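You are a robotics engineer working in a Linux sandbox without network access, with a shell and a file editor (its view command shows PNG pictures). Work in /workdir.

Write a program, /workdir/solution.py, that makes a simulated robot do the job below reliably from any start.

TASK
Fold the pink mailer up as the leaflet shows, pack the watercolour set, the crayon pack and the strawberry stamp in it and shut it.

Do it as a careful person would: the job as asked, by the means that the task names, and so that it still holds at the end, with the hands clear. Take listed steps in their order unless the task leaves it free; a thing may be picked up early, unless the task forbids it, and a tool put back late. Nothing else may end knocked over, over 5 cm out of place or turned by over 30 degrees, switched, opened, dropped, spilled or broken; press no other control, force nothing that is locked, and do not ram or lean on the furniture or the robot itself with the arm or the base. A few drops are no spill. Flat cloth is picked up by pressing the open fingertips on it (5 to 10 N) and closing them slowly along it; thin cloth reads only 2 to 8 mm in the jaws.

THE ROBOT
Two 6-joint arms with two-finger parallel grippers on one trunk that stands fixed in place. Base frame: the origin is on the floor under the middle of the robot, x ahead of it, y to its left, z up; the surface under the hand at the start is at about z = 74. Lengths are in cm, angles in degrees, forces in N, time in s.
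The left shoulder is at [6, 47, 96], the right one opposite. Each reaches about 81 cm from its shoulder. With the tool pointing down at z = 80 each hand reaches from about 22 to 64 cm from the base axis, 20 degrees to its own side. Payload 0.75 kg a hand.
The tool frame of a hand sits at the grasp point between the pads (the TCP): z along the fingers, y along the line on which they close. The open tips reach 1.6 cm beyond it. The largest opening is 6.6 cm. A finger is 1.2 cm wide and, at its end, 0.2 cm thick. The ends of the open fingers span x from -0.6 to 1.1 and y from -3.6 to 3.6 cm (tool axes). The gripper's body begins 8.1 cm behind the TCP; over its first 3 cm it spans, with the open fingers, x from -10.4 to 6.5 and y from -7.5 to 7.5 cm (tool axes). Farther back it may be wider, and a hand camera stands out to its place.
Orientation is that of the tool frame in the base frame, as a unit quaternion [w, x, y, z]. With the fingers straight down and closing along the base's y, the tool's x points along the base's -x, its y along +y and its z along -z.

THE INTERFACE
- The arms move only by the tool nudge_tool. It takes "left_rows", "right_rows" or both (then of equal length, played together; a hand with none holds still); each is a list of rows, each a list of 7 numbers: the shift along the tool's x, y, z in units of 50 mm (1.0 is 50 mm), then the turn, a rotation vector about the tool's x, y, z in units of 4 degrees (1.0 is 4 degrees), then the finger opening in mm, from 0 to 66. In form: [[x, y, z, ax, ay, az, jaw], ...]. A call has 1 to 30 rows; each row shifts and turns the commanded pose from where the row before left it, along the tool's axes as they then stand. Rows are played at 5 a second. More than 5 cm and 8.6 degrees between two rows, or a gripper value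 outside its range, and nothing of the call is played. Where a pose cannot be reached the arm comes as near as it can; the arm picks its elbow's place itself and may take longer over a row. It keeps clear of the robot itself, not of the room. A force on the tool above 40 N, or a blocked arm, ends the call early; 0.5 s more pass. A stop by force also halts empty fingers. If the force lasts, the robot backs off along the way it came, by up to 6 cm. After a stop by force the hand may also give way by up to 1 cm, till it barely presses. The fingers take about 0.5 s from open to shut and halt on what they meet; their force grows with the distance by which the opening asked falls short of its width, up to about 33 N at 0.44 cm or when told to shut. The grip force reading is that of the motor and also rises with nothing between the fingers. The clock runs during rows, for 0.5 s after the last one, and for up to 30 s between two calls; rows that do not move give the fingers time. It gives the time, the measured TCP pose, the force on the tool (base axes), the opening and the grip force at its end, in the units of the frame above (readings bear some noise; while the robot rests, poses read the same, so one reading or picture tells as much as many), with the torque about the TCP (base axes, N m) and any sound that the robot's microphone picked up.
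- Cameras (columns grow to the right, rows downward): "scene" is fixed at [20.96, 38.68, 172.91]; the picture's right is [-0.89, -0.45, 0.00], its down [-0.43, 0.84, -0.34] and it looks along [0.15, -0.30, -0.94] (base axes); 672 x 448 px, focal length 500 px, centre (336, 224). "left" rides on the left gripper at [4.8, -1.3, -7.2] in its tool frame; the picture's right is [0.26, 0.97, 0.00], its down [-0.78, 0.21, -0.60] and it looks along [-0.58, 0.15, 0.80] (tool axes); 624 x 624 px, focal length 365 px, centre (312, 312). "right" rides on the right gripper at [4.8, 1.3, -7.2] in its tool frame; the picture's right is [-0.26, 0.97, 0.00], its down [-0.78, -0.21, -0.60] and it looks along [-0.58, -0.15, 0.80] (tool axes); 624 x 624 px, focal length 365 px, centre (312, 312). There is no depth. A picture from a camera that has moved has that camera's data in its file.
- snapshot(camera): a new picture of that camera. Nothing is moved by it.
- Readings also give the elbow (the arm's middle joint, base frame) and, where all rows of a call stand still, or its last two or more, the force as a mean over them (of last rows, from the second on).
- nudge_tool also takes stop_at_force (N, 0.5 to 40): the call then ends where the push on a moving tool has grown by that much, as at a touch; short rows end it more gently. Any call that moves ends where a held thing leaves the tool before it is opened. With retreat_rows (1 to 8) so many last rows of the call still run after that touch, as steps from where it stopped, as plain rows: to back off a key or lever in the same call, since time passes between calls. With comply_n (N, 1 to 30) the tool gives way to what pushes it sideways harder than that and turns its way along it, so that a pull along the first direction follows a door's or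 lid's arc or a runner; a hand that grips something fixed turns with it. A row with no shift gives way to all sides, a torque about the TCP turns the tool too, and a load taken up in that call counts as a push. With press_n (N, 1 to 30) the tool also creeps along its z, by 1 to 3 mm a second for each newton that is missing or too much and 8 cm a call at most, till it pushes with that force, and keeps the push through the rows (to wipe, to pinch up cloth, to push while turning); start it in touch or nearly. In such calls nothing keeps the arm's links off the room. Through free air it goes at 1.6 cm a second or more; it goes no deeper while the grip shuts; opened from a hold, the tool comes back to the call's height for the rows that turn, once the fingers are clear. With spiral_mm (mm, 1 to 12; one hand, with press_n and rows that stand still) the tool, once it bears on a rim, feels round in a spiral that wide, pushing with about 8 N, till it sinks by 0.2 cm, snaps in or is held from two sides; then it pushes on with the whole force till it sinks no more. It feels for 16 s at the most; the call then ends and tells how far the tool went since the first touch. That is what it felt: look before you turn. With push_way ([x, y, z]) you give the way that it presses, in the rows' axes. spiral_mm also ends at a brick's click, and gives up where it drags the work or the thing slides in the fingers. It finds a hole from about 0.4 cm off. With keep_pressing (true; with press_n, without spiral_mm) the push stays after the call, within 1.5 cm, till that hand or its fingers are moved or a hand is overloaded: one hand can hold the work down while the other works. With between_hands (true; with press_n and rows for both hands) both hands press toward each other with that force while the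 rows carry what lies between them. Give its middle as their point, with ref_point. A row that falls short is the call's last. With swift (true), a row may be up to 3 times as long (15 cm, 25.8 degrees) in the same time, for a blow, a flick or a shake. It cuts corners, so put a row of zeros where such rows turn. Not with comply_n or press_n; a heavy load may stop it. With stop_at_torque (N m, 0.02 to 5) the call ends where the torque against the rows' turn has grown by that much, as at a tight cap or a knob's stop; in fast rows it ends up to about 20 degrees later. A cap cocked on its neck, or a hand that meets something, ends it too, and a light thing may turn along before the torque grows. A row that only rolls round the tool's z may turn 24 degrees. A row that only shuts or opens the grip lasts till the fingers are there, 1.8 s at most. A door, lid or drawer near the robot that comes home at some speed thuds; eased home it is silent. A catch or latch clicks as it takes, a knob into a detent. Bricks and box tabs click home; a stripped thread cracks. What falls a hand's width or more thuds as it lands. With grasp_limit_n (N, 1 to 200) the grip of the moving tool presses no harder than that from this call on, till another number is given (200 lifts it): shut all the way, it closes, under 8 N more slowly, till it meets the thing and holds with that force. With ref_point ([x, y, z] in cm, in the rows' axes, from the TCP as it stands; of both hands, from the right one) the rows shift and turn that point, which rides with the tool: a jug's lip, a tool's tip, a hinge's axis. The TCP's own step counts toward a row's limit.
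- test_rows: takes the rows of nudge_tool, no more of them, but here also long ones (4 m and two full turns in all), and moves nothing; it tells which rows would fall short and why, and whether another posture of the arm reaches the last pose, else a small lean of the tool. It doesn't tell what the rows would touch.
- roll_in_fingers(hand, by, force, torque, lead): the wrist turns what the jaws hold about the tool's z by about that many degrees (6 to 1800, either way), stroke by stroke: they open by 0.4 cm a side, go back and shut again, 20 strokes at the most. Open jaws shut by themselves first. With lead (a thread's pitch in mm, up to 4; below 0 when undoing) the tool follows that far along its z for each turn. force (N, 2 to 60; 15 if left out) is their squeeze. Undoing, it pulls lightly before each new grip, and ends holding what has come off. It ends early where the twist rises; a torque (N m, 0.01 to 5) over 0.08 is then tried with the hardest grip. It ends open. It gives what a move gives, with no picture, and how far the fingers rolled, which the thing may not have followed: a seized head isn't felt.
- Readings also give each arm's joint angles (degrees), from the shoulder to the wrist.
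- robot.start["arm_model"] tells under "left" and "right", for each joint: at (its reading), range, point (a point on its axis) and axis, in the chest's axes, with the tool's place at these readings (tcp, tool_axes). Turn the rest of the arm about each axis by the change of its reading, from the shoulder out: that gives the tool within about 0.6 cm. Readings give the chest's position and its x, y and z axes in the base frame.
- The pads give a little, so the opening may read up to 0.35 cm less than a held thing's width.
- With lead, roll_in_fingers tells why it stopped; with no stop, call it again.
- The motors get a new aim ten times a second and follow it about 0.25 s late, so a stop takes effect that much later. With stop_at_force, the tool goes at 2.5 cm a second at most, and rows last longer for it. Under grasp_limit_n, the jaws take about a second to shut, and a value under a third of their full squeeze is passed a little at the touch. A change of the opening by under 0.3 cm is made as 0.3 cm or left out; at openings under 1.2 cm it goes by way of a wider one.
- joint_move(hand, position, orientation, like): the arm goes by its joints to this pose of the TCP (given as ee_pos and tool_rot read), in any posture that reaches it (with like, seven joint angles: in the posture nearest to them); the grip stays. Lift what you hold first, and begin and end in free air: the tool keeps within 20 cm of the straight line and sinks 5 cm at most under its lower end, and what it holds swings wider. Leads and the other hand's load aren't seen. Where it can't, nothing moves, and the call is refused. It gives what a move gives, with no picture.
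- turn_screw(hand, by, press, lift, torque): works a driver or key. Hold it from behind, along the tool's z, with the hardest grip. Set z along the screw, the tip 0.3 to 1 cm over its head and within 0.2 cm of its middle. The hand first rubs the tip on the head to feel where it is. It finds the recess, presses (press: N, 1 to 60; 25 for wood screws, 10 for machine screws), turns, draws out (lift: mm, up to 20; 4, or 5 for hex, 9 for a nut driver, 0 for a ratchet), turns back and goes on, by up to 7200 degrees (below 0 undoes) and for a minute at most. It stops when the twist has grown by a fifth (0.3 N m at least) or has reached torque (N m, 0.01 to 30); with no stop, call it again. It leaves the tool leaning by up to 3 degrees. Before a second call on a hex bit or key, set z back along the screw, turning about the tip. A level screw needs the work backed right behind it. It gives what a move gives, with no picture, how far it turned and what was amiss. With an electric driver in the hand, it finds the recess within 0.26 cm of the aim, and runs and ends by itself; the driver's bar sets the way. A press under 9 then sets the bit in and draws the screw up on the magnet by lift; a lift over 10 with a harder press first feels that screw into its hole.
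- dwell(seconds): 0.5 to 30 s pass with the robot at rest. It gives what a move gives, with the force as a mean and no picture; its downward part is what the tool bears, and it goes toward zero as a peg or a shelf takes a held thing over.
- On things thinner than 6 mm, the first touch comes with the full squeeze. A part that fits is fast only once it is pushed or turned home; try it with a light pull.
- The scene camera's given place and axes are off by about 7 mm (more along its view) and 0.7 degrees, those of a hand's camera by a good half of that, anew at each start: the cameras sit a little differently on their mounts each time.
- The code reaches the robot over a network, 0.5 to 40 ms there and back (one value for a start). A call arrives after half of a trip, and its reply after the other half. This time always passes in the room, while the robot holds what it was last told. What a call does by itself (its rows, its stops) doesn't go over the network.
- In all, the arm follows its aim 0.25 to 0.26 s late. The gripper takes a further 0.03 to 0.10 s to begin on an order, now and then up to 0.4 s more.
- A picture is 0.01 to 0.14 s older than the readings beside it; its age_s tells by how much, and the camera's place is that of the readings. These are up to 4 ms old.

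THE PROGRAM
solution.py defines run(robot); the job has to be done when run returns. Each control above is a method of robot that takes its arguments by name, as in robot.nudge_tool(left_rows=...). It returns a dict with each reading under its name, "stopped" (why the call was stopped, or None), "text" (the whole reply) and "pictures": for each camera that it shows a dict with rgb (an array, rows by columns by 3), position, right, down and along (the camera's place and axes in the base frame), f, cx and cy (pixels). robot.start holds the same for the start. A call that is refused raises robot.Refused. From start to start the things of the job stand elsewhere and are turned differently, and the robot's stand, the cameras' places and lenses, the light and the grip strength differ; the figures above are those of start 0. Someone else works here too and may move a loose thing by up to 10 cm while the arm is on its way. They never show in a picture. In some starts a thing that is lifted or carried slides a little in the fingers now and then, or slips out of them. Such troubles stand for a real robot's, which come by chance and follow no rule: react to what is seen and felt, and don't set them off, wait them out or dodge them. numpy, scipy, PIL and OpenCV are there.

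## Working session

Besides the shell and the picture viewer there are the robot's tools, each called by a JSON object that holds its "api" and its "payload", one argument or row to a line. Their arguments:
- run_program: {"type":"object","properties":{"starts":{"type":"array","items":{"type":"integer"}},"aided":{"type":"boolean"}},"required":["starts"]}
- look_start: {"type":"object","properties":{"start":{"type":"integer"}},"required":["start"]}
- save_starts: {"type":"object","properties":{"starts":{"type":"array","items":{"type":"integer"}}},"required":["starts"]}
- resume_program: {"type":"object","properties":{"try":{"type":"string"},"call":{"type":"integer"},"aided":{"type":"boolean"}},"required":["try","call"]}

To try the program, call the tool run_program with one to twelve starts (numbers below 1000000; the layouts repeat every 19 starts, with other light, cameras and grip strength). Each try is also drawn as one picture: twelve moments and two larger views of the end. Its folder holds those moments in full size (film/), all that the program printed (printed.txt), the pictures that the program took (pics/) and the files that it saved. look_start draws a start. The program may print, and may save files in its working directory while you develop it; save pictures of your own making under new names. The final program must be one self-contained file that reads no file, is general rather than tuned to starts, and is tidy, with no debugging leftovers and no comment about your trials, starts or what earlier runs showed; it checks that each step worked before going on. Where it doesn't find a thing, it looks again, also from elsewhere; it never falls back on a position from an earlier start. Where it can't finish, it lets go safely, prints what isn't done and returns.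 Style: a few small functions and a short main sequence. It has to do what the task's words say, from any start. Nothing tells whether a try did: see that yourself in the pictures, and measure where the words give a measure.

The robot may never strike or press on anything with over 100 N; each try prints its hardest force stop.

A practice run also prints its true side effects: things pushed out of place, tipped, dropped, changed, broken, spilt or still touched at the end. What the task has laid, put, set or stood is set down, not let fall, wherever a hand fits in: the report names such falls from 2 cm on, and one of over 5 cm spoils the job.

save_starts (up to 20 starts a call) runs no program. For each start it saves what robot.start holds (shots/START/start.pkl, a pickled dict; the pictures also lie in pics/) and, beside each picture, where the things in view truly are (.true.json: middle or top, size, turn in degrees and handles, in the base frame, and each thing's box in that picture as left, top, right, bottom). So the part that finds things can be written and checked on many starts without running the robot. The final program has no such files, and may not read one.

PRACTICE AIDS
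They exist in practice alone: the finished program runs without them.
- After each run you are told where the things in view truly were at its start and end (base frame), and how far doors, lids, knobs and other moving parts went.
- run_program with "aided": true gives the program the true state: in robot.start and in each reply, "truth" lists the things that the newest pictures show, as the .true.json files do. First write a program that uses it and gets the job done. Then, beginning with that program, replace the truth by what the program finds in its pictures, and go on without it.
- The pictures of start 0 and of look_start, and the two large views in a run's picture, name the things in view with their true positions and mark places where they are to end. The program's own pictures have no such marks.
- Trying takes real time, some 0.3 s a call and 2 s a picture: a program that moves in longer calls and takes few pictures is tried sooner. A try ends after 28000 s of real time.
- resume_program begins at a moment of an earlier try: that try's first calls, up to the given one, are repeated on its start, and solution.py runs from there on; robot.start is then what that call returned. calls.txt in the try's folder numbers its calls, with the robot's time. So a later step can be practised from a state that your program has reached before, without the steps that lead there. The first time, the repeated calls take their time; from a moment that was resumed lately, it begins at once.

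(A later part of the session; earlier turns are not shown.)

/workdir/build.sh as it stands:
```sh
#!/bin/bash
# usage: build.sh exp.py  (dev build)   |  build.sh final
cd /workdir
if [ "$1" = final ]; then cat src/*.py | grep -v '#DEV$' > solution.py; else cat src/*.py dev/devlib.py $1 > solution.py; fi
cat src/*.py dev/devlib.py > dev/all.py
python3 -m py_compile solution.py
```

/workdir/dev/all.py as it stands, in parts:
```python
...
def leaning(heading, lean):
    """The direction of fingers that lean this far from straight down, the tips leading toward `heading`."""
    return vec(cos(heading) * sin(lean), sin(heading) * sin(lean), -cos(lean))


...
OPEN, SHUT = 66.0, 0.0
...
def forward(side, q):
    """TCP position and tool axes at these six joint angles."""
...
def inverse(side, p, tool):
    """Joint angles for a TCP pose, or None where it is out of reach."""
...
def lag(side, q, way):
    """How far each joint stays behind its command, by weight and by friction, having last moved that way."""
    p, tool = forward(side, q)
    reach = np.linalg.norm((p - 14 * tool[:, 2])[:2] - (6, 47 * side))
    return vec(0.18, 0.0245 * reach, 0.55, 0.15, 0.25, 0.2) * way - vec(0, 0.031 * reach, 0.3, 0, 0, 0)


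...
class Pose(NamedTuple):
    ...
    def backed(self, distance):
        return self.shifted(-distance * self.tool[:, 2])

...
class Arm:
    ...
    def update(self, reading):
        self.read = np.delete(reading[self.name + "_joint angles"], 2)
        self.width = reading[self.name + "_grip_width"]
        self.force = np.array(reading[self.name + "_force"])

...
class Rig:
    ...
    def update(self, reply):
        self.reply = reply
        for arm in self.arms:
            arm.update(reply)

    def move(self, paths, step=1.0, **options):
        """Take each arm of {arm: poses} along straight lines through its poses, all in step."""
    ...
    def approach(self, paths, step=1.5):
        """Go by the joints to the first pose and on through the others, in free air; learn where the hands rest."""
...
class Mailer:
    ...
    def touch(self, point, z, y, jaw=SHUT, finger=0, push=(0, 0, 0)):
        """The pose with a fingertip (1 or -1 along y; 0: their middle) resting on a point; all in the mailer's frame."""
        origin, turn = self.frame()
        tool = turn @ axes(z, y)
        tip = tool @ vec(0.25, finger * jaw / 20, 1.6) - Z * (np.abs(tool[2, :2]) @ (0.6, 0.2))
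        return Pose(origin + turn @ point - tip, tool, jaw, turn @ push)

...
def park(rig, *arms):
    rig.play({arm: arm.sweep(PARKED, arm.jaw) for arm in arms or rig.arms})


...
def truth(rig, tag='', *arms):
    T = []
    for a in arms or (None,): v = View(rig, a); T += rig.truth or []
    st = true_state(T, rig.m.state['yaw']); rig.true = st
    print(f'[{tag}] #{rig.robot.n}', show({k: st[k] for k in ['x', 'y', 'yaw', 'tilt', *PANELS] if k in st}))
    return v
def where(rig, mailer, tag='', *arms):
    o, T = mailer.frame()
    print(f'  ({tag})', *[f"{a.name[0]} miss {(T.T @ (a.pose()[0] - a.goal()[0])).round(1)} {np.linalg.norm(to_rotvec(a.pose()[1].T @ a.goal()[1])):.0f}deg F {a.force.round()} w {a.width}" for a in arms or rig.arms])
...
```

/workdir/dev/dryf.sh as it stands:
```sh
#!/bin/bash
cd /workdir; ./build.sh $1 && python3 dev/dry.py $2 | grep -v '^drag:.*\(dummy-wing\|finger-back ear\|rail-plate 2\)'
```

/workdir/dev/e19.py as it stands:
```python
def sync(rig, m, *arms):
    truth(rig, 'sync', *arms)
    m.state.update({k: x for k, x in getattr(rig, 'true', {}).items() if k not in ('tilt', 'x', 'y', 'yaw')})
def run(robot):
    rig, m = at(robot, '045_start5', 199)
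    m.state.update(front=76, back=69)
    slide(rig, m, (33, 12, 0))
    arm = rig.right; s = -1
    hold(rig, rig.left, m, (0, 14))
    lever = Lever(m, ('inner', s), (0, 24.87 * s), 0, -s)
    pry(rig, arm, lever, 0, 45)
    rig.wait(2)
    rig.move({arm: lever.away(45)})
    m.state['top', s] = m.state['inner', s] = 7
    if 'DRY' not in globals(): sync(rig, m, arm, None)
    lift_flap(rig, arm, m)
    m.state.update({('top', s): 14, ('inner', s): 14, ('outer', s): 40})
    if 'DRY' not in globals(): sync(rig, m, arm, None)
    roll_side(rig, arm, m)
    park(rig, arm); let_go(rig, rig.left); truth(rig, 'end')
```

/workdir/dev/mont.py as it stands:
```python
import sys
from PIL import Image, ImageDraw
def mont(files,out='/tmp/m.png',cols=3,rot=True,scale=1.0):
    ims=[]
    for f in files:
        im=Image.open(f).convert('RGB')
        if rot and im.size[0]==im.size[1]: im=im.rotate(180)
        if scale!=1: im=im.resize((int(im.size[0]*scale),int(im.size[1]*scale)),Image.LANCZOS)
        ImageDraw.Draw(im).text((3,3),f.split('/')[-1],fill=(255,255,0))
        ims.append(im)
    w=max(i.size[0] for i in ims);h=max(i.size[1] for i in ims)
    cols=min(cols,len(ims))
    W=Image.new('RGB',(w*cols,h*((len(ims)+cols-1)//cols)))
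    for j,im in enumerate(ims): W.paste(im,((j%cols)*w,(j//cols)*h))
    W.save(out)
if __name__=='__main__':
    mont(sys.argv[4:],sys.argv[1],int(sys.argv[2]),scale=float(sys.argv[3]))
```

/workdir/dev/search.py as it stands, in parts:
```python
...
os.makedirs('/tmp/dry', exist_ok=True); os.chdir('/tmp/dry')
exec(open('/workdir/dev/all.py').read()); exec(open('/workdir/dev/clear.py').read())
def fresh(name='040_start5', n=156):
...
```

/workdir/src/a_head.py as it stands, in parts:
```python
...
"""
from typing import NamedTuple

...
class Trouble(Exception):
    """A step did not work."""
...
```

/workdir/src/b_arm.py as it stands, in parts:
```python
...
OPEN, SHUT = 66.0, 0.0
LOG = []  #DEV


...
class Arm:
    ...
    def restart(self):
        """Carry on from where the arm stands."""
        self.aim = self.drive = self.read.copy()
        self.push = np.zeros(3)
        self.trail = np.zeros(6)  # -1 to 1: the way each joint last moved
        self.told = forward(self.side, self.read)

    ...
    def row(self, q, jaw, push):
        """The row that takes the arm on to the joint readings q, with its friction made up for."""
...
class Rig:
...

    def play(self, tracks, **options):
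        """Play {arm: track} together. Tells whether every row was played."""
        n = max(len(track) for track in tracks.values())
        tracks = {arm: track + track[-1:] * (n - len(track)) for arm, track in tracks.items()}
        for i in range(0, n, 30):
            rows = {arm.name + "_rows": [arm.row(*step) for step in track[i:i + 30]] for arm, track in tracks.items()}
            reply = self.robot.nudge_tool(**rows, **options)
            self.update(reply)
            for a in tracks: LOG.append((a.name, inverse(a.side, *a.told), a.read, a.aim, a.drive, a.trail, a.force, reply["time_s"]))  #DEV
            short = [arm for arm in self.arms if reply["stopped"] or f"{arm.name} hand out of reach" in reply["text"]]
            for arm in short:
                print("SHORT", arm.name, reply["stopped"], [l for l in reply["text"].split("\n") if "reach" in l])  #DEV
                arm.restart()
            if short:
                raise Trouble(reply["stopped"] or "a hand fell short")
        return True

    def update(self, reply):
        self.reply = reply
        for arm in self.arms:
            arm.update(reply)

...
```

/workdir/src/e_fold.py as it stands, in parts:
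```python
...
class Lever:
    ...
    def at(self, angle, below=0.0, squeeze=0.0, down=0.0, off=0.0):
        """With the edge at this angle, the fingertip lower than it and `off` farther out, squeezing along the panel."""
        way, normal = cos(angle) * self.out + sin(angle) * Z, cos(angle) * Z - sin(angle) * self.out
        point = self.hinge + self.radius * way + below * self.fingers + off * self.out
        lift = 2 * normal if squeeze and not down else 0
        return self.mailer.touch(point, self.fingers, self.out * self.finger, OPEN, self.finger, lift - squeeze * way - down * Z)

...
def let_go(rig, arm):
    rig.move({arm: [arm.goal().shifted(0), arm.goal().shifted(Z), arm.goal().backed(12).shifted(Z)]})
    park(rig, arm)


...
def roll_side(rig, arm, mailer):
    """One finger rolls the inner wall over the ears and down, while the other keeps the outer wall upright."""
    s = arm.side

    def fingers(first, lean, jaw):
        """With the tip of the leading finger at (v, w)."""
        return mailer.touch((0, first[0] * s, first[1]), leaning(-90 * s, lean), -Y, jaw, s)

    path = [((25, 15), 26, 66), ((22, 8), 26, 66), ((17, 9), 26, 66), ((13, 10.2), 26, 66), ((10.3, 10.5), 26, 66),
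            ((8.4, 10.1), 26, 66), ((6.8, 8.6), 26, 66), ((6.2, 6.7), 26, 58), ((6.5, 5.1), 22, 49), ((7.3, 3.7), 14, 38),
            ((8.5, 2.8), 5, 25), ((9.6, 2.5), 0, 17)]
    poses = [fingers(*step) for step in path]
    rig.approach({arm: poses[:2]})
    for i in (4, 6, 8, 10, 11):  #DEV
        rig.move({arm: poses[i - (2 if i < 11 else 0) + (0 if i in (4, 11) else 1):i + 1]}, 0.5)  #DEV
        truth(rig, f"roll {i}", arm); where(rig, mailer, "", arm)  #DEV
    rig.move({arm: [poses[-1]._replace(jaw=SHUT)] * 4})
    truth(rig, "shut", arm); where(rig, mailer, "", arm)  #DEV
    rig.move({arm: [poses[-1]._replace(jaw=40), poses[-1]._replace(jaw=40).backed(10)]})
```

```bash
cd /workdir; sed -i 's/\[((25, 15), 26, 66), ((22, 8), 26, 66), ((17, 9), 26, 66)/[((24, 15), 18, 66), ((22, 8), 20, 66), ((17, 9), 22, 66)/' src/e_fold.py; dev/dryf.sh dev/e19.py | head -1
```

```text
dry ok; least margin (11, 'hold:724', 'left', 6, array([  12.,   29.,  135.,   85.,   45., -160.]))
```

{"api": "resume_program", "payload": {
  "try": "045_start5",
  "call": 199,
  "aided": true
}}

```text
start 5: the program ran to its end; ended at 733 s after 60 calls; force stops 0; side effects: none; picture: runs/046_start5/film.png
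truly, at the start (base frame, cm): pink mailer middle [31.0, 2.2, 74.1], turned -102.0 degrees; watercolour set middle [52.5, -29.1, 75.7], turned -86.0 degrees; pink mailer inside top [31.4, 2.2, 74.3], turned -102.0 degrees; crayon pack middle [43.7, -30.0, 75.7], turned -81.0 degrees; strawberry stamp middle [61.2, -28.2, 75.8], turned -79.0 degrees; pink mailer back wall middle [40.9, 0.1, 74.1], turned to -0.0 degrees (shut 90.0, open 0.0); pink mailer left outer wall middle [34.1, 16.2, 74.1], turned to 0.0 degrees (shut 90.0, open 0.0); pink mailer left back ear middle [43.6, 13.3, 74.1], turned to 0.0 degrees (shut 90.0, open 0.0); pink mailer front wall middle [21.2, 4.4, 74.1], turned to 0.0 degrees (shut 90.0, open 0.0); pink mailer left wall top middle [34.8, 19.8, 74.1], turned to 0.0 degrees (shut 90.0, open 0.0); pink mailer lid middle [50.5, -2.0, 74.1], turned to 0.0 degrees (shut 90.0, open 0.0); pink mailer right outer wall middle [28.0, -11.7, 74.1], turned to 0.0 degrees (shut 90.0, open 0.0); pink mailer right back ear middle [37.9, -13.1, 74.1], turned to 0.0 degrees (shut 90.0, open 0.0); pink mailer left front ear middle [24.2, 17.5, 74.1], turned to -0.0 degrees (shut 90.0, open 0.0); pink mailer left lid wing middle [53.2, 10.0, 74.1], turned to 0.0 degrees (shut 90.0, open 0.0); pink mailer left inner wall middle [35.6, 23.4, 74.1], turned to 0.0 degrees (shut 90.0, open 0.0)
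truly, at the end (base frame, cm): pink mailer middle [34.0, 12.3, 74.1], turned -92.0 degrees; watercolour set middle [52.5, -29.1, 75.7], turned -86.0 degrees; pink mailer inside top [34.4, 12.3, 74.3], turned -92.0 degrees; crayon pack middle [43.7, -30.0, 75.7], turned -81.0 degrees; strawberry stamp middle [61.2, -28.2, 75.8], turned -79.0 degrees; pink mailer left lid wing middle [44.3, 24.0, 87.2], turned to 22.3 degrees (shut 90.0, open 0.0); pink mailer tuck flap middle [47.4, 11.9, 96.0], turned to 0.1 degrees (shut 90.0, open 0.0); prize board middle [52.5, -29.1, 74.4], turned -84.0 degrees; pink mailer left back ear middle [39.4, 23.1, 78.2], turned to 80.3 degrees (shut 90.0, open 0.0); pink mailer left inner wall middle [34.8, 34.0, 74.2], turned to 0.1 degrees (shut 90.0, open 0.0); pink mailer lid middle [44.8, 11.9, 86.8], turned to 3.9 degrees (shut 90.0, open 0.0); pink mailer left wall top middle [34.6, 30.3, 74.2], turned to 0.6 degrees (shut 90.0, open 0.0); pink mailer left outer wall middle [34.5, 26.5, 74.1], turned to -0.0 degrees (shut 90.0, open 0.0); pink mailer left front ear middle [29.7, 23.2, 78.1], turned to 85.4 degrees (shut 90.0, open 0.0); pink mailer back wall middle [41.8, 12.0, 77.4], turned to 70.3 degrees (shut 90.0, open 0.0); pink mailer front wall middle [26.4, 12.5, 77.4], turned to 73.4 degrees (shut 90.0, open 0.0)
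truly, parts that move: pink mailer back wall turns from 90 (shut) to 0 (open) degrees: -0 at the start, -0 to 70.3 on the way, 70.3 at the end; pink mailer left outer wall turns from 90 (shut) to 0 (open) degrees: 0 at the start, -0.1 to 0 on the way, -0 at the end; pink mailer left back ear turns from 90 (shut) to 0 (open) degrees: 0 at the start, 0 to 80.8 on the way, 80.3 at the end; pink mailer front wall turns from 90 (shut) to 0 (open) degrees: 0 at the start, 0 to 84.6 on the way, 73.4 at the end; pink mailer left wall top turns from 90 (shut) to 0 (open) degrees: 0 at the start, 0 to 0.6 on the way, 0.6 at the end; pink mailer lid turns from 90 (shut) to 0 (open) degrees: 0 at the start, 0 to 3.9 on the way, 3.9 at the end; pink mailer right outer wall turns from 90 (shut) to 0 (open) degrees: 0 at the start, -0.1 to 97.5 on the way, 54.6 at the end; pink mailer right back ear turns from 90 (shut) to 0 (open) degrees: 0 at the start, -1.2 to 145.1 on the way, 83.7 at the end
  (slid) l miss [-0.1  0.  -0.1] 1deg F [-5.  8.  5.] w 5.18
[look] #208 x=34.9 y=11.7 yaw=-3 front=78 back=72 Lfe=82 Lbe=81 Lw=23 Rfe=82 Rbe=85 n=239 e=0.06 | true x=35.1 y=12.1 yaw=-3 front=76 back=69 lid=4 Lfe=86 Lbe=80 Lw=22
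  (slid) l miss [-0.1 -0.2 -0.1] 1deg F [-9.  7. 10.] w 5.15
[look] #217 x=33.7 y=11.8 yaw=-3 front=78 back=72 Lfe=82 Lbe=81 Lw=23 Rfe=82 Rbe=85 n=239 e=0.05 | true x=33.9 y=12.2 yaw=-2 front=76 back=69 lid=4 Lfe=86 Lbe=80 Lw=22
[lifted] #225 x=34.0 y=12.4 yaw=-2 front=76 back=69 lid=4 Lfe=86 Lbe=80 Rfe=82 Rbe=83 Rt=14 Ri=32
  () l miss [-0.   0.1 -0.1] 1deg F [ 2.  4. 23.] w 2.01 r miss [0.2 0.2 0.1] 1deg F [ -6. -16.   3.] w 6.6
[sync] #229 x=34.0 y=12.4 yaw=-2 front=76 back=69 lid=4 Lfe=86 Lbe=80 Lw=22 Rfe=82 Rbe=83 Ri=15
[curled] #233 x=34.0 y=12.4 yaw=-2 front=76 back=69 lid=4 Lfe=86 Lbe=80 Rfe=82 Rbe=83 Ro=4 Rt=12 Ri=33
  () l miss [-0.1  0.1 -0.1] 1deg F [ 2.  3. 23.] w 2.01 r miss [-0.1  0.4  0.3] 1deg F [ -4. -10.  -3.] w 6.6
[lifted] #237 x=34.0 y=12.4 yaw=-2 front=74 back=69 Lfe=86 Lbe=80 Rfe=118 Rbe=108 Ro=97 Rt=8 Ri=24
  () l miss [-0.1  0.1 -0.1] 1deg F [ 1.  4. 23.] w 2.01 r miss [ 0.2 -0.1  0.2] 1deg F [-10. -21.   2.] w 6.6
[sync] #240 x=34.0 y=12.4 yaw=-2 front=74 back=69 lid=4 Lfe=86 Lbe=80 Lw=22 Ro=51 Ri=18
[roll 4] #244 x=34.0 y=12.4 yaw=-2 front=74 back=69 lid=4 Lfe=86 Lbe=80 Rfe=89 Rbe=89 Ro=88 Ri=18
  () r miss [ 0.2  0.  -0.2] 0deg F [-10. -14.   1.] w 6.6
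[roll 6] #246 x=34.0 y=12.4 yaw=-2 front=73 back=68 lid=4 Lfe=86 Lbe=80 Rfe=120 Rbe=110 Ro=98 Rt=20 Ri=38
  () r miss [0.2 0.  0.1] 0deg F [-10. -16.   5.] w 6.57
[roll 8] #248 x=34.0 y=12.4 yaw=-2 front=72 back=68 Lfe=86 Lbe=80 Rfe=117 Rbe=109 Ro=98 Rt=16 Ri=71
  () r miss [0.5 0.8 1.9] 2deg F [-12. -20.  16.] w 4.88
[roll 10] #250 x=34.0 y=12.4 yaw=-2 front=71 back=68 Lfe=85 Lbe=80 Rfe=114 Rbe=107 Ro=96 Rt=9 Ri=82
  () r miss [0.5 1.7 4. ] 5deg F [-13. -21.  23.] w 4.12
[roll 11] #252 x=34.0 y=12.4 yaw=-2 front=72 back=68 Lfe=85 Lbe=80 Rfe=107 Rbe=103 Ro=95 Rt=3 Ri=90
  () r miss [0.5 2.1 4.3] 6deg F [-11. -14.  21.] w 3.96
[shut] #254 x=34.0 y=12.4 yaw=-2 front=72 back=70 lid=4 Lfe=85 Lbe=80 Rfe=104 Rbe=102 Ro=94 Rt=4 Ri=92
  () r miss [0.4 1.9 4.2] 5deg F [-5. -7. 28.] w 3.56
[end] #259 x=34.0 y=12.3 yaw=-2 front=73 back=70 lid=4 Lfe=85 Lbe=80 Lw=22
```

```bash
cd /workdir; ls runs/046_start5/pics | grep png | tr '\n' ' '; python3 dev/mont.py /tmp/m.png 3 0.75 $(ls runs/046_start5/pics/*right.png | tail -6)
```

```text
250_scene.png 259_scene.png 268_scene.png 276_right.png 280_right.png 281_scene.png 285_right.png 289_right.png 291_right.png 292_scene.png 296_right.png 298_right.png 300_right.png 302_right.png 304_right.png 306_right.png 312_scene.png 
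```

View /tmp/m.png

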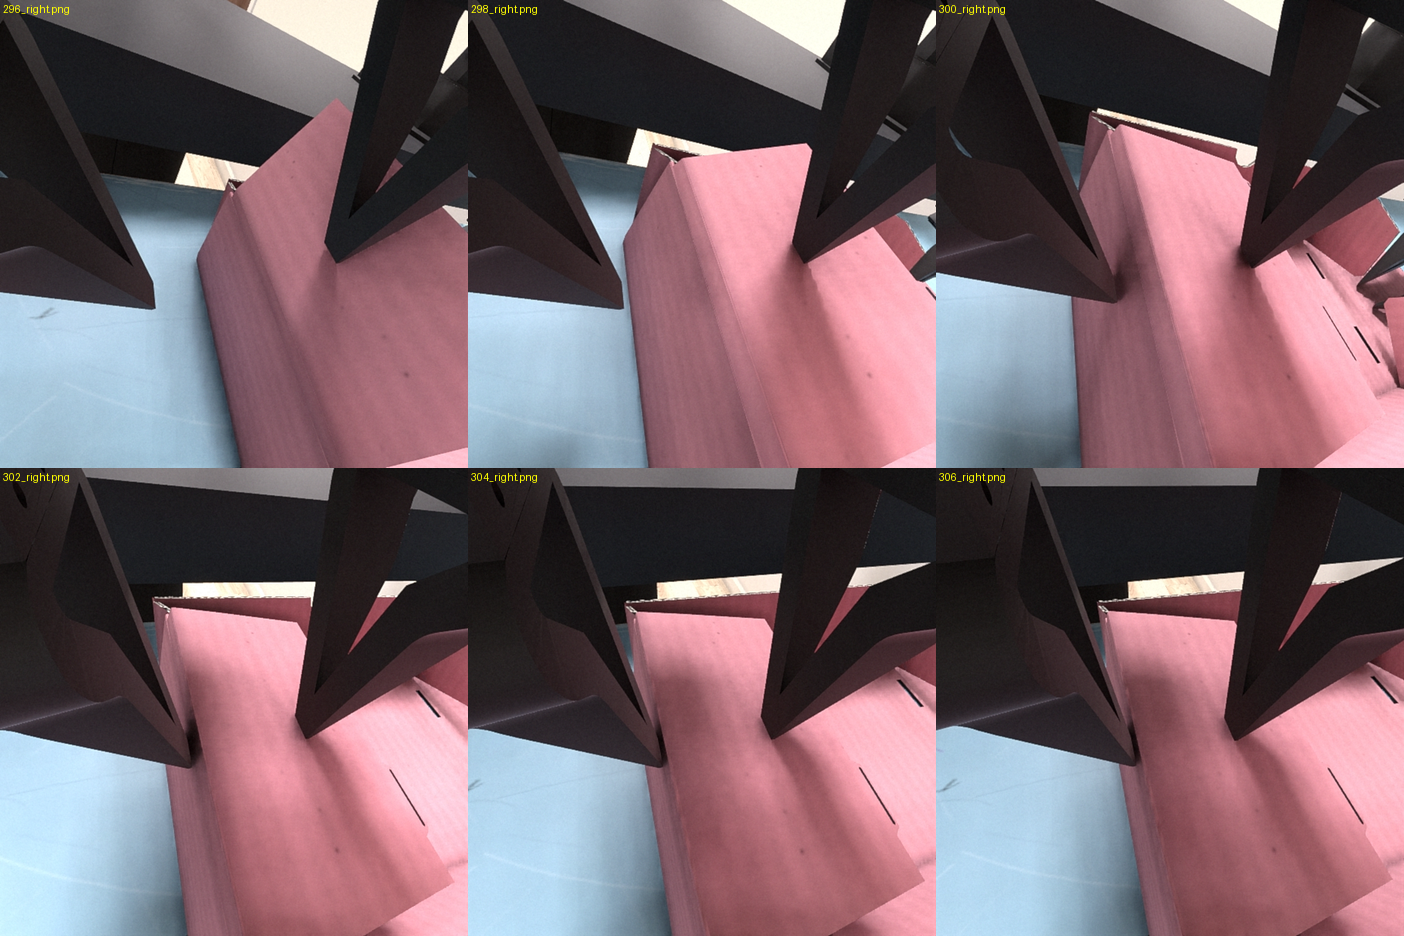

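```bash
cd /workdir; cat >> src/e_fold.py <<'EOF'


def square_walls(rig, arm, mailer):
    """Lay the fingers across the two ears of this side and draw them down, so that front and back wall stand upright."""
    def across(height, jaw, load=0):
        return mailer.touch((0, 8.6 * arm.side, height), leaning(-90 * arm.side, 72), X * arm.side, jaw, 0, (0, 0, -load))

    rig.approach({arm: [across(13, OPEN).backed(5), across(8, OPEN)]})
    rig.move({arm: [across(6.8, OPEN), across(6.5, OPEN, 3), across(6.2, 48, 5), across(5.8, 32, 8)]}, 0.3)
EOF
cat > dev/e20.py <<'EOF'
def run(robot):
    rig, m = at(robot, '046_start5', 240)
    m.state.update({('top', -1): 0, ('inner', -1): 18, ('outer', -1): 51})
    let_go(rig, rig.left)
    square_walls(rig, rig.left, m)
    truth(rig, 'squared', rig.left, None); where(rig, m)
    roll_side(rig, rig.right, m)
    park(rig, rig.right); let_go(rig, rig.left); truth(rig, 'end', rig.right, None)
EOF
dev/dryf.sh dev/e20.py
```

```text
dry ok; least margin (4, 'square_walls:877', 'left', 6, array([  12.,   36.,  130.,   93.,   71., -167.]))
roll_side:862 r dummy-plate 2.1
roll_side:864 r dummy-plate 2.1; finger-inner R 0.0; rail-inner R 0.0
roll_side:866 r rail-inner R 0.1
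roll_side:868 r rail-inner R 0.1
```

{"api": "resume_program", "payload": {
  "try": "046_start5",
  "call": 240,
  "aided": true
}}

```text
start 5: the program crashed; ended at 712 s after 16 calls; force stops 0; side effects: prize right side is still touched; prize right inner is still touched; prize left front ear is still touched; prize left back ear is still touched; picture: runs/047_start5/film.png
truly, at the start (base frame, cm): pink mailer middle [31.0, 2.2, 74.1], turned -102.0 degrees; watercolour set middle [52.5, -29.1, 75.7], turned -86.0 degrees; pink mailer inside top [31.4, 2.2, 74.3], turned -102.0 degrees; crayon pack middle [43.7, -30.0, 75.7], turned -81.0 degrees; strawberry stamp middle [61.2, -28.2, 75.8], turned -79.0 degrees; pink mailer back wall middle [40.9, 0.1, 74.1], turned to -0.0 degrees (shut 90.0, open 0.0); pink mailer left outer wall middle [34.1, 16.2, 74.1], turned to 0.0 degrees (shut 90.0, open 0.0); pink mailer left back ear middle [43.6, 13.3, 74.1], turned to 0.0 degrees (shut 90.0, open 0.0); pink mailer front wall middle [21.2, 4.4, 74.1], turned to 0.0 degrees (shut 90.0, open 0.0); pink mailer left wall top middle [34.8, 19.8, 74.1], turned to 0.0 degrees (shut 90.0, open 0.0); pink mailer lid middle [50.5, -2.0, 74.1], turned to 0.0 degrees (shut 90.0, open 0.0); pink mailer right outer wall middle [28.0, -11.7, 74.1], turned to 0.0 degrees (shut 90.0, open 0.0); pink mailer right back ear middle [37.9, -13.1, 74.1], turned to 0.0 degrees (shut 90.0, open 0.0); pink mailer left front ear middle [24.2, 17.5, 74.1], turned to -0.0 degrees (shut 90.0, open 0.0); pink mailer left lid wing middle [53.2, 10.0, 74.1], turned to 0.0 degrees (shut 90.0, open 0.0); pink mailer left inner wall middle [35.6, 23.4, 74.1],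 turned to 0.0 degrees (shut 90.0, open 0.0)
truly, at the end (base frame, cm): pink mailer middle [34.1, 12.3, 74.1], turned -92.0 degrees; watercolour set middle [52.5, -29.1, 75.7], turned -86.0 degrees; pink mailer inside top [34.5, 12.3, 74.3], turned -92.0 degrees; crayon pack middle [43.7, -30.0, 75.7], turned -81.0 degrees; strawberry stamp middle [61.2, -28.2, 75.8], turned -79.0 degrees; pink mailer right inner wall middle [33.7, 3.3, 78.0], turned to 82.6 degrees (shut 90.0, open 0.0); pink mailer right outer wall middle [33.7, 1.5, 77.6], turned to 89.0 degrees (shut 90.0, open 0.0); pink mailer right wall top middle [33.7, 1.7, 81.0], turned to 76.7 degrees (shut 90.0, open 0.0); pink mailer right back ear middle [37.7, 1.7, 77.7], turned to 89.8 degrees (shut 90.0, open 0.0); pink mailer left front ear middle [30.6, 23.2, 77.6], turned to 86.2 degrees (shut 90.0, open 0.0); pink mailer left back ear middle [38.5, 23.2, 77.7], turned to 80.6 degrees (shut 90.0, open 0.0); pink mailer left outer wall middle [34.6, 26.6, 74.2], turned to 0.0 degrees (shut 90.0, open 0.0); pink mailer left lid wing middle [41.3, 24.2, 87.6], turned to 22.3 degrees (shut 90.0, open 0.0); pink mailer right lid wing middle [41.4, -0.2, 87.5], turned to 0.1 degrees (shut 90.0, open 0.0); pink mailer front wall middle [27.2, 12.6, 77.5], turned to 86.5 degrees (shut 90.0, open 0.0); pink mailer back wall middle [41.1, 12.1, 77.5], turned to 83.3 degrees (shut 90.0, open 0.0)
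truly, parts that move: pink mailer back wall turns from 90 (shut) to 0 (open) degrees: -0 at the start, -0 to 83.3 on the way, 83.3 at the end; pink mailer left outer wall turns from 90 (shut) to 0 (open) degrees: 0 at the start, -0.1 to 0.1 on the way, 0 at the end; pink mailer left back ear turns from 90 (shut) to 0 (open) degrees: 0 at the start, 0 to 80.8 on the way, 80.6 at the end; pink mailer front wall turns from 90 (shut) to 0 (open) degrees: 0 at the start, 0 to 87.5 on the way, 86.5 at the end; pink mailer left wall top turns from 90 (shut) to 0 (open) degrees: 0 at the start, 0 to 0.6 on the way, 0.6 at the end; pink mailer lid turns from 90 (shut) to 0 (open) degrees: 0 at the start, 0 to 3.9 on the way, 3.6 at the end; pink mailer right outer wall turns from 90 (shut) to 0 (open) degrees: 0 at the start, -0.1 to 96.6 on the way, 89 at the end; pink mailer right back ear turns from 90 (shut) to 0 (open) degrees: 0 at the start, 0 to 107.9 on the way, 89.8 at the end
[squared] #247 x=34.0 y=12.4 yaw=-2 front=87 back=83 lid=4 Lfe=85 Lbe=80 Lw=22 Ro=50 Ri=18
  () l miss [ 0.1 -0.   0.2] 1deg F [-8.  4. 29.] w 2.87 r miss [0.1 0.2 1.1] 1deg F [ 3.  4. -2.] w 6.6
[roll 4] #251 x=34.0 y=12.3 yaw=-2 front=87 back=83 lid=3 Lfe=86 Lbe=80 Lw=22 Rfe=89 Rbe=89 Ro=87 Ri=18
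  () r miss [ 0.1 -0.  -0. ] 0deg F [ -9. -13.   2.] w 6.6
[roll 6] #253 x=34.1 y=12.3 yaw=-2 front=87 back=83 lid=3 Lfe=86 Lbe=80 Lw=22 Rfe=90 Rbe=90 Ro=90 Rt=31 Ri=38
  () r miss [ 0.2 -0.1  0.2] 0deg F [ -9. -15.   5.] w 6.57
[roll 8] #255 x=34.1 y=12.3 yaw=-2 front=88 back=83 lid=3 Lfe=86 Lbe=80 Lw=22 Rfe=90 Rbe=91 Ro=90 Rt=70 Ri=42
  () r miss [0.2 0.1 0.5] 1deg F [ -8. -15.   4.] w 4.88
SHORT left stopped in row 6 (right hand): the held thing left the tool; the commanded pose is now the measured one []
SHORT right stopped in row 6 (right hand): the held thing left the tool; the commanded pose is now the measured one []
Traceback (most recent call last):
  File "solution.py", line 1000, in run
    roll_side(rig, rig.right, m)
    ~~~~~~~~~^^^^^^^^^^^^^^^^^^^
  File "solution.py", line 864, in roll_side
    rig.move({arm: poses[i - (2 if i < 11 else 0) + (0 if i in (4, 11) else 1):i + 1]}, 0.5)  #DEV
    ~~~~~~~~^^^^^^^^^^^^^^^^^^^^^^^^^^^^^^^^^^^^^^^^^^^^^^^^^^^^^^^^^^^^^^^^^^^^^^^^^^^^^^^^
  File "solution.py", line 265, in move
    return self.play(tracks, **options)
           ~~~~~~~~~^^^^^^^^^^^^^^^^^^^
  File "solution.py", line 971, in _play2
    _save(self); r = _play(self, tracks, **o); _save(self); return r
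                     ~~~~~^^^^^^^^^^^^^^^^^^^
  File "solution.py", line 245, in play
    raise Trouble(reply["stopped"] or "a hand fell short")
<run_path>.Trouble: stopped in row 6 (right hand): the held thing left the tool; the commanded pose is now the measured one
```

```bash
cd /workdir; python3 - <<'EOF'
s=open('src/b_arm.py').read()
i=s.index('    def play(self'); j=s.index('    def update(self, reply):\n        self.reply')
s=s[:i]+'''    def play(self, tracks, carrying=False, **options):
        """Play {arm: track} together. Card that gives way in the jaws ends a call too; then the rest is played anew."""
        n, done = max(len(track) for track in tracks.values()), 0
        tracks = {arm: track + track[-1:] * (n - len(track)) for arm, track in tracks.items()}
        while done < n:
            rows = {f"{arm.name}_rows": [arm.row(*step) for step in track[done:done + 30]] for arm, track in tracks.items()}
            self.update(self.robot.nudge_tool(**rows, **options))
            stop = self.reply["stopped"] or ("out of reach" in self.reply["text"] and "a hand fell short")
            if not stop:
                done += 30
                continue
            print("STOP", stop[:90])  #DEV
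            tracks = {arm: tracks.get(arm) or [(arm.aim, arm.jaw, arm.push)] * n for arm in self.arms}
            for arm in self.arms:
                arm.restart()
            if carrying or "held thing" not in stop:
                raise Trouble(stop)
            done += max(int(re.search(r"row (\\d+)", stop)[1]) - 1, 1)

'''+s[j:]
s=s.replace("LOG = []  #DEV\n","").replace("        return self.play(tracks, **options)","        self.play(tracks, **options)")
open('src/b_arm.py','w').write(s)
s=open('src/a_head.py').read()
s=s.replace("from typing import","import re\nfrom typing import")
open('src/a_head.py','w').write(s)
EOF
cat > dev/e20.py <<'EOF'
def run(robot):
    rig, m = at(robot, '047_start5', 247)
    roll_side(rig, rig.right, m)
    park(rig, rig.right); let_go(rig, rig.left); truth(rig, 'end', rig.right, None)
EOF
dev/dryf.sh dev/e20.py | head -1
```

```text
dry ok; least margin (4, 'let_go:730', 'left', 6, array([  12.,   37.,  129.,   93.,   71., -167.]))
```

{"api": "resume_program", "payload": {
  "try": "047_start5",
  "call": 247,
  "aided": true
}}

```text
start 5: the program ran to its end; ended at 738 s after 21 calls; force stops 0; side effects: none; picture: runs/048_start5/film.png
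truly, at the start (base frame, cm): pink mailer middle [31.0, 2.2, 74.1], turned -102.0 degrees; watercolour set middle [52.5, -29.1, 75.7], turned -86.0 degrees; pink mailer inside top [31.4, 2.2, 74.3], turned -102.0 degrees; crayon pack middle [43.7, -30.0, 75.7], turned -81.0 degrees; strawberry stamp middle [61.2, -28.2, 75.8], turned -79.0 degrees; pink mailer back wall middle [40.9, 0.1, 74.1], turned to -0.0 degrees (shut 90.0, open 0.0); pink mailer left outer wall middle [34.1, 16.2, 74.1], turned to 0.0 degrees (shut 90.0, open 0.0); pink mailer left back ear middle [43.6, 13.3, 74.1], turned to 0.0 degrees (shut 90.0, open 0.0); pink mailer front wall middle [21.2, 4.4, 74.1], turned to 0.0 degrees (shut 90.0, open 0.0); pink mailer left wall top middle [34.8, 19.8, 74.1], turned to 0.0 degrees (shut 90.0, open 0.0); pink mailer lid middle [50.5, -2.0, 74.1], turned to 0.0 degrees (shut 90.0, open 0.0); pink mailer right outer wall middle [28.0, -11.7, 74.1], turned to 0.0 degrees (shut 90.0, open 0.0); pink mailer right back ear middle [37.9, -13.1, 74.1], turned to 0.0 degrees (shut 90.0, open 0.0); pink mailer left front ear middle [24.2, 17.5, 74.1], turned to -0.0 degrees (shut 90.0, open 0.0); pink mailer left lid wing middle [53.2, 10.0, 74.1], turned to 0.0 degrees (shut 90.0, open 0.0); pink mailer left inner wall middle [35.6, 23.4, 74.1], turned to 0.0 degrees (shut 90.0, open 0.0)
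truly, at the end (base frame, cm): pink mailer middle [34.0, 12.3, 74.1], turned -92.0 degrees; watercolour set middle [52.5, -29.1, 75.7], turned -86.0 degrees; pink mailer inside top [34.4, 12.3, 74.3], turned -92.0 degrees; crayon pack middle [43.7, -30.0, 75.7], turned -81.0 degrees; strawberry stamp middle [61.2, -28.2, 75.8], turned -79.0 degrees; pink mailer left lid wing middle [42.4, 24.1, 87.5], turned to 22.3 degrees (shut 90.0, open 0.0); pink mailer tuck flap middle [44.3, 11.9, 96.7], turned to -0.1 degrees (shut 90.0, open 0.0); prize board middle [52.5, -29.1, 74.4], turned -84.0 degrees; pink mailer left back ear middle [38.9, 23.6, 77.9], turned to 71.7 degrees (shut 90.0, open 0.0); pink mailer left inner wall middle [34.8, 33.9, 74.3], turned to 0.1 degrees (shut 90.0, open 0.0); pink mailer lid middle [42.9, 12.0, 87.3], turned to 2.9 degrees (shut 90.0, open 0.0); pink mailer left wall top middle [34.7, 30.3, 74.2], turned to 0.5 degrees (shut 90.0, open 0.0); pink mailer left outer wall middle [34.5, 26.5, 74.2], turned to 0.5 degrees (shut 90.0, open 0.0); pink mailer left front ear middle [30.6, 23.5, 77.6], turned to 79.0 degrees (shut 90.0, open 0.0); pink mailer back wall middle [41.3, 12.0, 77.5], turned to 78.9 degrees (shut 90.0, open 0.0); pink mailer front wall middle [27.2, 12.6, 77.5], turned to 87.0 degrees (shut 90.0, open 0.0)
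truly, parts that move: pink mailer back wall turns from 90 (shut) to 0 (open) degrees: -0 at the start, -0 to 85.5 on the way, 78.9 at the end; pink mailer left outer wall turns from 90 (shut) to 0 (open) degrees: 0 at the start, -0.1 to 3.2 on the way, 0.5 at the end; pink mailer left back ear turns from 90 (shut) to 0 (open) degrees: 0 at the start, 0 to 80.6 on the way, 71.7 at the end; pink mailer front wall turns from 90 (shut) to 0 (open) degrees: 0 at the start, 0 to 88.4 on the way, 87 at the end; pink mailer left wall top turns from 90 (shut) to 0 (open) degrees: 0 at the start, 0 to 0.6 on the way, 0.5 at the end; pink mailer lid turns from 90 (shut) to 0 (open) degrees: 0 at the start, 0 to 3.9 on the way, 2.9 at the end; pink mailer right outer wall turns from 90 (shut) to 0 (open) degrees: 0 at the start, 0 to 90.4 on the way, 90.1 at the end; pink mailer right back ear turns from 90 (shut) to 0 (open) degrees: 0 at the start, 0 to 90.1 on the way, 83.8 at the end
[roll 4] #251 x=34.0 y=12.3 yaw=-2 front=88 back=83 lid=3 Lfe=86 Lbe=80 Lw=22 Rfe=89 Rbe=89 Ro=88 Ri=18
  () r miss [ 0.1 -0.   0. ] 0deg F [ -9. -14.   0.] w 6.6
[roll 6] #253 x=34.1 y=12.3 yaw=-2 front=88 back=83 lid=3 Lfe=86 Lbe=80 Lw=22 Rfe=90 Rbe=90 Ro=90 Rt=32 Ri=38
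  () r miss [0.2 0.1 0.1] 0deg F [ -5. -10.   4.] w 6.57
[roll 8] #255 x=34.1 y=12.3 yaw=-2 front=88 back=83 lid=3 Lfe=86 Lbe=80 Lw=22 Rfe=90 Rbe=90 Ro=90 Rt=65 Ri=48
  () r miss [0.2 0.2 0.5] 1deg F [ -8. -15.   4.] w 4.88
STOP stopped in row 6 (right hand): the held thing left the tool; the commanded pose is now the
[roll 10] #258 x=34.1 y=12.4 yaw=-2 tilt=3 front=88 back=84 lid=4 Lfe=84 Lbe=78 Lw=22 Lo=3 Rfe=90 Rbe=89 Ro=89 Rt=66 Ri=93
  () r miss [0.3 0.2 1.5] 2deg F [11. 19. -6.] w 2.38
[roll 11] #260 x=34.0 y=12.3 yaw=-2 tilt=3 front=88 back=84 lid=3 Lfe=83 Lbe=76 Lw=22 Lo=3 Rfe=90 Rbe=90 Ro=90 Rt=66 Ri=106
  () r miss [0.2 0.4 1.6] 2deg F [ -9. -17.   1.] w 1.58
[shut] #262 x=34.0 y=12.3 yaw=-2 front=88 back=84 lid=4 Lfe=82 Lbe=76 Lw=22 Lo=3 Rfe=90 Rbe=90 Ro=90 Rt=67 Ri=113
  () r miss [0.2 0.2 1.4] 2deg F [-11. -19.   0.] w 0.86
[end] #268 x=34.0 y=12.3 yaw=-2 front=87 back=79 lid=3 Lfe=79 Lbe=72 Lw=22
```

```bash
cd /workdir; cat > dev/st.py <<'EOF'
import sys; sys.path.insert(0,'/workdir/dev')
from search import *
S = pickle.load(open(f'/workdir/runs/{sys.argv[1]}/states.pkl','rb')); i = 'lr'.index(sys.argv[2])
for n in sorted(S):
    if int(sys.argv[3]) <= n <= int(sys.argv[4]):
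        a = S[n]['arms'][i]; s = a['side']; t = inverse(s, *a['told'])
        print(n, 'told-read', (t - a['read']).round(1), 'trail', a['trail'].round(1), 'lag', lag(s, a['drive'], a['trail']).round(1), 'miss', (forward(s, a['read'])[0] - forward(s, a['aim'])[0]).round(1), 'sag', a['sag'].round(1), 'F', a['force'].round())
EOF
python3 dev/st.py 048_start5 r 226 270
```

```text
226 told-read [ 1.2 -1.7 -0.2  0.7 -0.4  0.1] trail [ 1.  -0.1 -1.  -1.   1.   1. ] lag [ 0.2 -1.5 -0.8 -0.2  0.2  0.2] miss [0.3 0.2 0.2] sag [-0.3 -0.1  0.2] F [ -4. -14.   4.]
227 told-read [ 0.1 -3.1  0.   0.4  0.2 -0.3] trail [ 1. -1. -1. -1.  1.  1.] lag [ 0.2 -2.5 -0.8 -0.2  0.2  0.2] miss [-0.   0.1  0.1] sag [-0.3 -0.1  0.2] F [-1. -2. -8.]
229 told-read [ 0.1 -3.1  0.   0.4  0.2 -0.3] trail [ 1. -1. -1. -1.  1.  1.] lag [ 0.2 -2.5 -0.8 -0.2  0.2  0.2] miss [-0.   0.1  0.1] sag [0. 0. 0.] F [-1. -2. -8.]
230 told-read [-0.3 -3.2  0.2  0.4  0.  -0.3] trail [-1.  -1.  -1.  -1.   1.  -0.8] lag [-0.2 -2.5 -0.8 -0.2  0.2 -0.2] miss [ 0.3  0.3 -0. ] sag [0. 0. 0.] F [-2. -2. -9.]
231 told-read [ 0.1 -1.1  1.1 -0.  -0.5  0.4] trail [-1.  1.  1.  1. -1. -1.] lag [-0.2 -0.3  0.3  0.2 -0.2 -0.2] miss [ 0.3  0.1 -0.3] sag [-0.3 -0.1  0.3] F [2. 4. 5.]
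232 told-read [ 0.5 -2.2 -0.5  0.3  0.2  0.3] trail [ 1.  -0.4 -1.  -1.   1.   1. ] lag [ 0.2 -1.9 -0.8 -0.2  0.2  0.2] miss [-0.   0.4  0.3] sag [-0.3 -0.1  0.3] F [ -4. -10.  -3.]
233 told-read [ 0.5 -2.2 -0.5  0.3  0.2  0.3] trail [ 1.  -0.4 -1.  -1.   1.   1. ] lag [ 0.2 -1.9 -0.8 -0.2  0.2  0.2] miss [-0.   0.4  0.3] sag [-0.3 -0.1  0.3] F [ -4. -10.  -3.]
235 told-read [ 0.5 -1.4  1.   0.1 -1.   0.1] trail [ 1.  1. -1. -1.  1.  1.] lag [ 0.2 -0.4 -0.8 -0.2  0.2  0.2] miss [ 0.2 -0.2  0.2] sag [-0.3 -0.1  0.3] F [-14. -27.   2.]
237 told-read [ 0.5 -1.6  1.4  0.1 -1.1  0.1] trail [ 1.  1. -1. -1.  1.  1.] lag [ 0.2 -0.4 -0.8 -0.2  0.2  0.2] miss [ 0.2 -0.1  0.2] sag [-0.3 -0.1  0.3] F [-10. -21.   2.]
238 told-read [-0.3 -3.3  0.3  0.2 -0.4 -0.3] trail [-1.  -1.  -1.  -0.4  1.   0.2] lag [-0.2 -2.7 -0.8 -0.1  0.2  0. ] miss [-0.1  0.1  0.4] sag [-0.3 -0.1  0.3] F [-2. -3. -9.]
240 told-read [-0.3 -3.3  0.3  0.2 -0.4 -0.3] trail [-1.  -1.  -1.  -0.4  1.   0.2] lag [-0.2 -2.7 -0.8 -0.1  0.2  0. ] miss [-0.1  0.1  0.4] sag [0. 0. 0.] F [-2. -3. -9.]
241 told-read [-0.2 -3.2  0.5  0.2 -0.5 -0.3] trail [-1.  -1.  -1.  -0.4  1.   0.2] lag [-0.2 -2.7 -0.8 -0.1  0.2  0. ] miss [-0.   0.1  0.6] sag [0. 0. 0.] F [ 0.  1. -6.]
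242 told-read [-0.2 -3.   0.7  0.2 -0.6 -0.3] trail [-1.  -1.  -1.  -0.4  1.   0.2] lag [-0.2 -2.7 -0.8 -0.1  0.2  0. ] miss [0.  0.2 0.9] sag [0. 0. 0.] F [ 1.  3. -4.]
243 told-read [-0.2 -2.9  0.8  0.2 -0.6 -0.3] trail [-1.  -1.  -1.  -0.4  1.   0.2] lag [-0.2 -2.7 -0.8 -0.1  0.2  0. ] miss [0.  0.2 1. ] sag [0. 0. 0.] F [ 2.  4. -3.]
244 told-read [-0.2 -2.8  0.8  0.2 -0.7 -0.3] trail [-1.  -1.  -1.  -0.4  1.   0.2] lag [-0.2 -2.7 -0.8 -0.1  0.2  0. ] miss [0.  0.2 1.1] sag [0. 0. 0.] F [ 3.  4. -1.]
245 told-read [-0.2 -2.8  0.8  0.3 -0.7 -0.3] trail [-1.  -1.  -1.  -0.4  1.   0.2] lag [-0.2 -2.7 -0.8 -0.1  0.2  0. ] miss [0.  0.2 1.1] sag [0. 0. 0.] F [ 3.  4. -2.]
247 told-read [-0.2 -2.8  0.8  0.3 -0.7 -0.3] trail [-1.  -1.  -1.  -0.4  1.   0.2] lag [-0.2 -2.7 -0.8 -0.1  0.2  0. ] miss [0.  0.2 1.1] sag [0. 0. 0.] F [ 3.  4. -2.]
248 told-read [ 0.1 -2.7  1.1  0.4 -0.9  0.3] trail [-1. -1.  1.  1. -1. -1.] lag [-0.2 -2.1  0.3  0.2 -0.2 -0.2] miss [ 0.3  0.  -0. ] sag [0. 0. 0.] F [10. 10. -1.]
249 told-read [ 0.2 -0.8  0.9  0.8 -0.4 -0.8] trail [ 1.  1.  1.  1. -1. -1.] lag [ 0.2 -0.3  0.3  0.2 -0.2 -0.2] miss [ 0.2  0.1 -0.1] sag [-0.2 -0.1  0.1] F [3. 1. 4.]
250 told-read [ 0.3 -0.8 -0.1  0.7  0.  -0.5] trail [ 1.  1. -1. -1.  1.  1.] lag [ 0.2 -0.3 -0.8 -0.2  0.2  0.2] miss [ 0.1 -0.   0. ] sag [-0.2 -0.1  0.1] F [ -9. -14.   0.]
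251 told-read [ 0.3 -0.8 -0.1  0.7  0.  -0.5] trail [ 1.  1. -1. -1.  1.  1.] lag [ 0.2 -0.3 -0.8 -0.2  0.2  0.2] miss [ 0.1 -0.   0. ] sag [-0.2 -0.1  0.1] F [ -9. -14.   0.]
252 told-read [ 0.5 -1.   0.5  0.2 -1.   0.2] trail [ 1.  1. -1. -1. -1.  1.] lag [ 0.2 -0.3 -0.8 -0.2 -0.2  0.2] miss [0.2 0.1 0.1] sag [-0.2 -0.1  0.1] F [ -5. -10.   4.]
253 told-read [ 0.5 -1.   0.5  0.2 -1.   0.2] trail [ 1.  1. -1. -1. -1.  1.] lag [ 0.2 -0.3 -0.8 -0.2 -0.2  0.2] miss [0.2 0.1 0.1] sag [-0.2 -0.1  0.1] F [ -5. -10.   4.]
254 told-read [ 0.4 -0.6  0.3 -0.  -0.1  0.1] trail [ 1.  1. -1. -1.  1.  1.] lag [ 0.2 -0.3 -0.8 -0.2  0.2  0.2] miss [0.2 0.2 0.5] sag [-0.2 -0.1  0.1] F [ -8. -15.   4.]
255 told-read [ 0.4 -0.6  0.3 -0.  -0.1  0.1] trail [ 1.  1. -1. -1.  1.  1.] lag [ 0.2 -0.3 -0.8 -0.2  0.2  0.2] miss [0.2 0.2 0.5] sag [-0.2 -0.1  0.1] F [ -8. -15.   4.]
257 told-read [ 0.5 -1.7  0.4 -0.  -0.2  0.3] trail [ 1.  -1.   1.  -0.4 -1.   0.7] lag [ 0.2 -3.   0.3 -0.1 -0.2  0.1] miss [0.3 0.1 1.6] sag [-0.2 -0.1  0.1] F [11. 19. -6.]
258 told-read [ 0.5 -1.7  0.4 -0.  -0.2  0.3] trail [ 1.  -1.   1.  -0.4 -1.   0.7] lag [ 0.2 -3.   0.3 -0.1 -0.2  0.1] miss [0.3 0.1 1.6] sag [-0.2 -0.1  0.1] F [11. 19. -6.]
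259 told-read [ 0.4  1.3 -1.  -0.2  1.   0.5] trail [ 1.  1. -1. -1.  1.  1.] lag [ 0.2 -0.4 -0.8 -0.2  0.2  0.2] miss [0.2 0.4 1.7] sag [-0.2 -0.1  0.1] F [ -9. -17.   1.]
260 told-read [ 0.4  1.3 -1.  -0.2  1.   0.5] trail [ 1.  1. -1. -1.  1.  1.] lag [ 0.2 -0.4 -0.8 -0.2  0.2  0.2] miss [0.2 0.4 1.7] sag [-0.2 -0.1  0.1] F [ -9. -17.   1.]
261 told-read [ 0.4  0.9 -0.7  0.1  0.4  0.4] trail [ 1.  1. -1. -1.  1.  1.] lag [ 0.2 -0.4 -0.8 -0.2  0.2  0.2] miss [0.2 0.2 1.4] sag [-0.2 -0.1  0.1] F [-11. -19.   0.]
262 told-read [ 0.4  0.9 -0.7  0.1  0.4  0.4] trail [ 1.  1. -1. -1.  1.  1.] lag [ 0.2 -0.4 -0.8 -0.2  0.2  0.2] miss [0.2 0.2 1.4] sag [-0.2 -0.1  0.1] F [-11. -19.   0.]
263 told-read [ 0.2 -1.1 -1.4 -0.   1.   0.1] trail [ 1. -1. -1. -1.  1.  1.] lag [ 0.2 -3.1 -0.8 -0.2  0.2  0.2] miss [-0.1  0.1  1.7] sag [-0.2 -0.1  0.1] F [-2. -4. -8.]
264 told-read [ 0.7 -1.2 -0.  -1.4  0.4  1.4] trail [-1. -1.  1. -1.  1.  1.] lag [-0.2 -2.3  0.3 -0.2  0.2  0.2] miss [-0.4 -0.4  0.8] sag [-0.2 -0.1  0.1] F [18.  2.  4.]
265 told-read [ 0.9 -1.1 -0.2 -1.4  0.4  1.2] trail [-1. -1.  1. -1.  1.  1.] lag [-0.2 -2.3  0.3 -0.2  0.2  0.2] miss [-0.5 -0.5  0.7] sag [-0.2 -0.1  0.1] F [16.  2.  4.]
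266 told-read [ 0.9 -0.8 -0.5 -1.4  0.4  1.1] trail [-1. -1.  1. -1.  1.  1.] lag [-0.2 -2.3  0.3 -0.2  0.2  0.2] miss [-0.6 -0.5  0.8] sag [-0.2 -0.1  0.1] F [12.  2.  2.]
```

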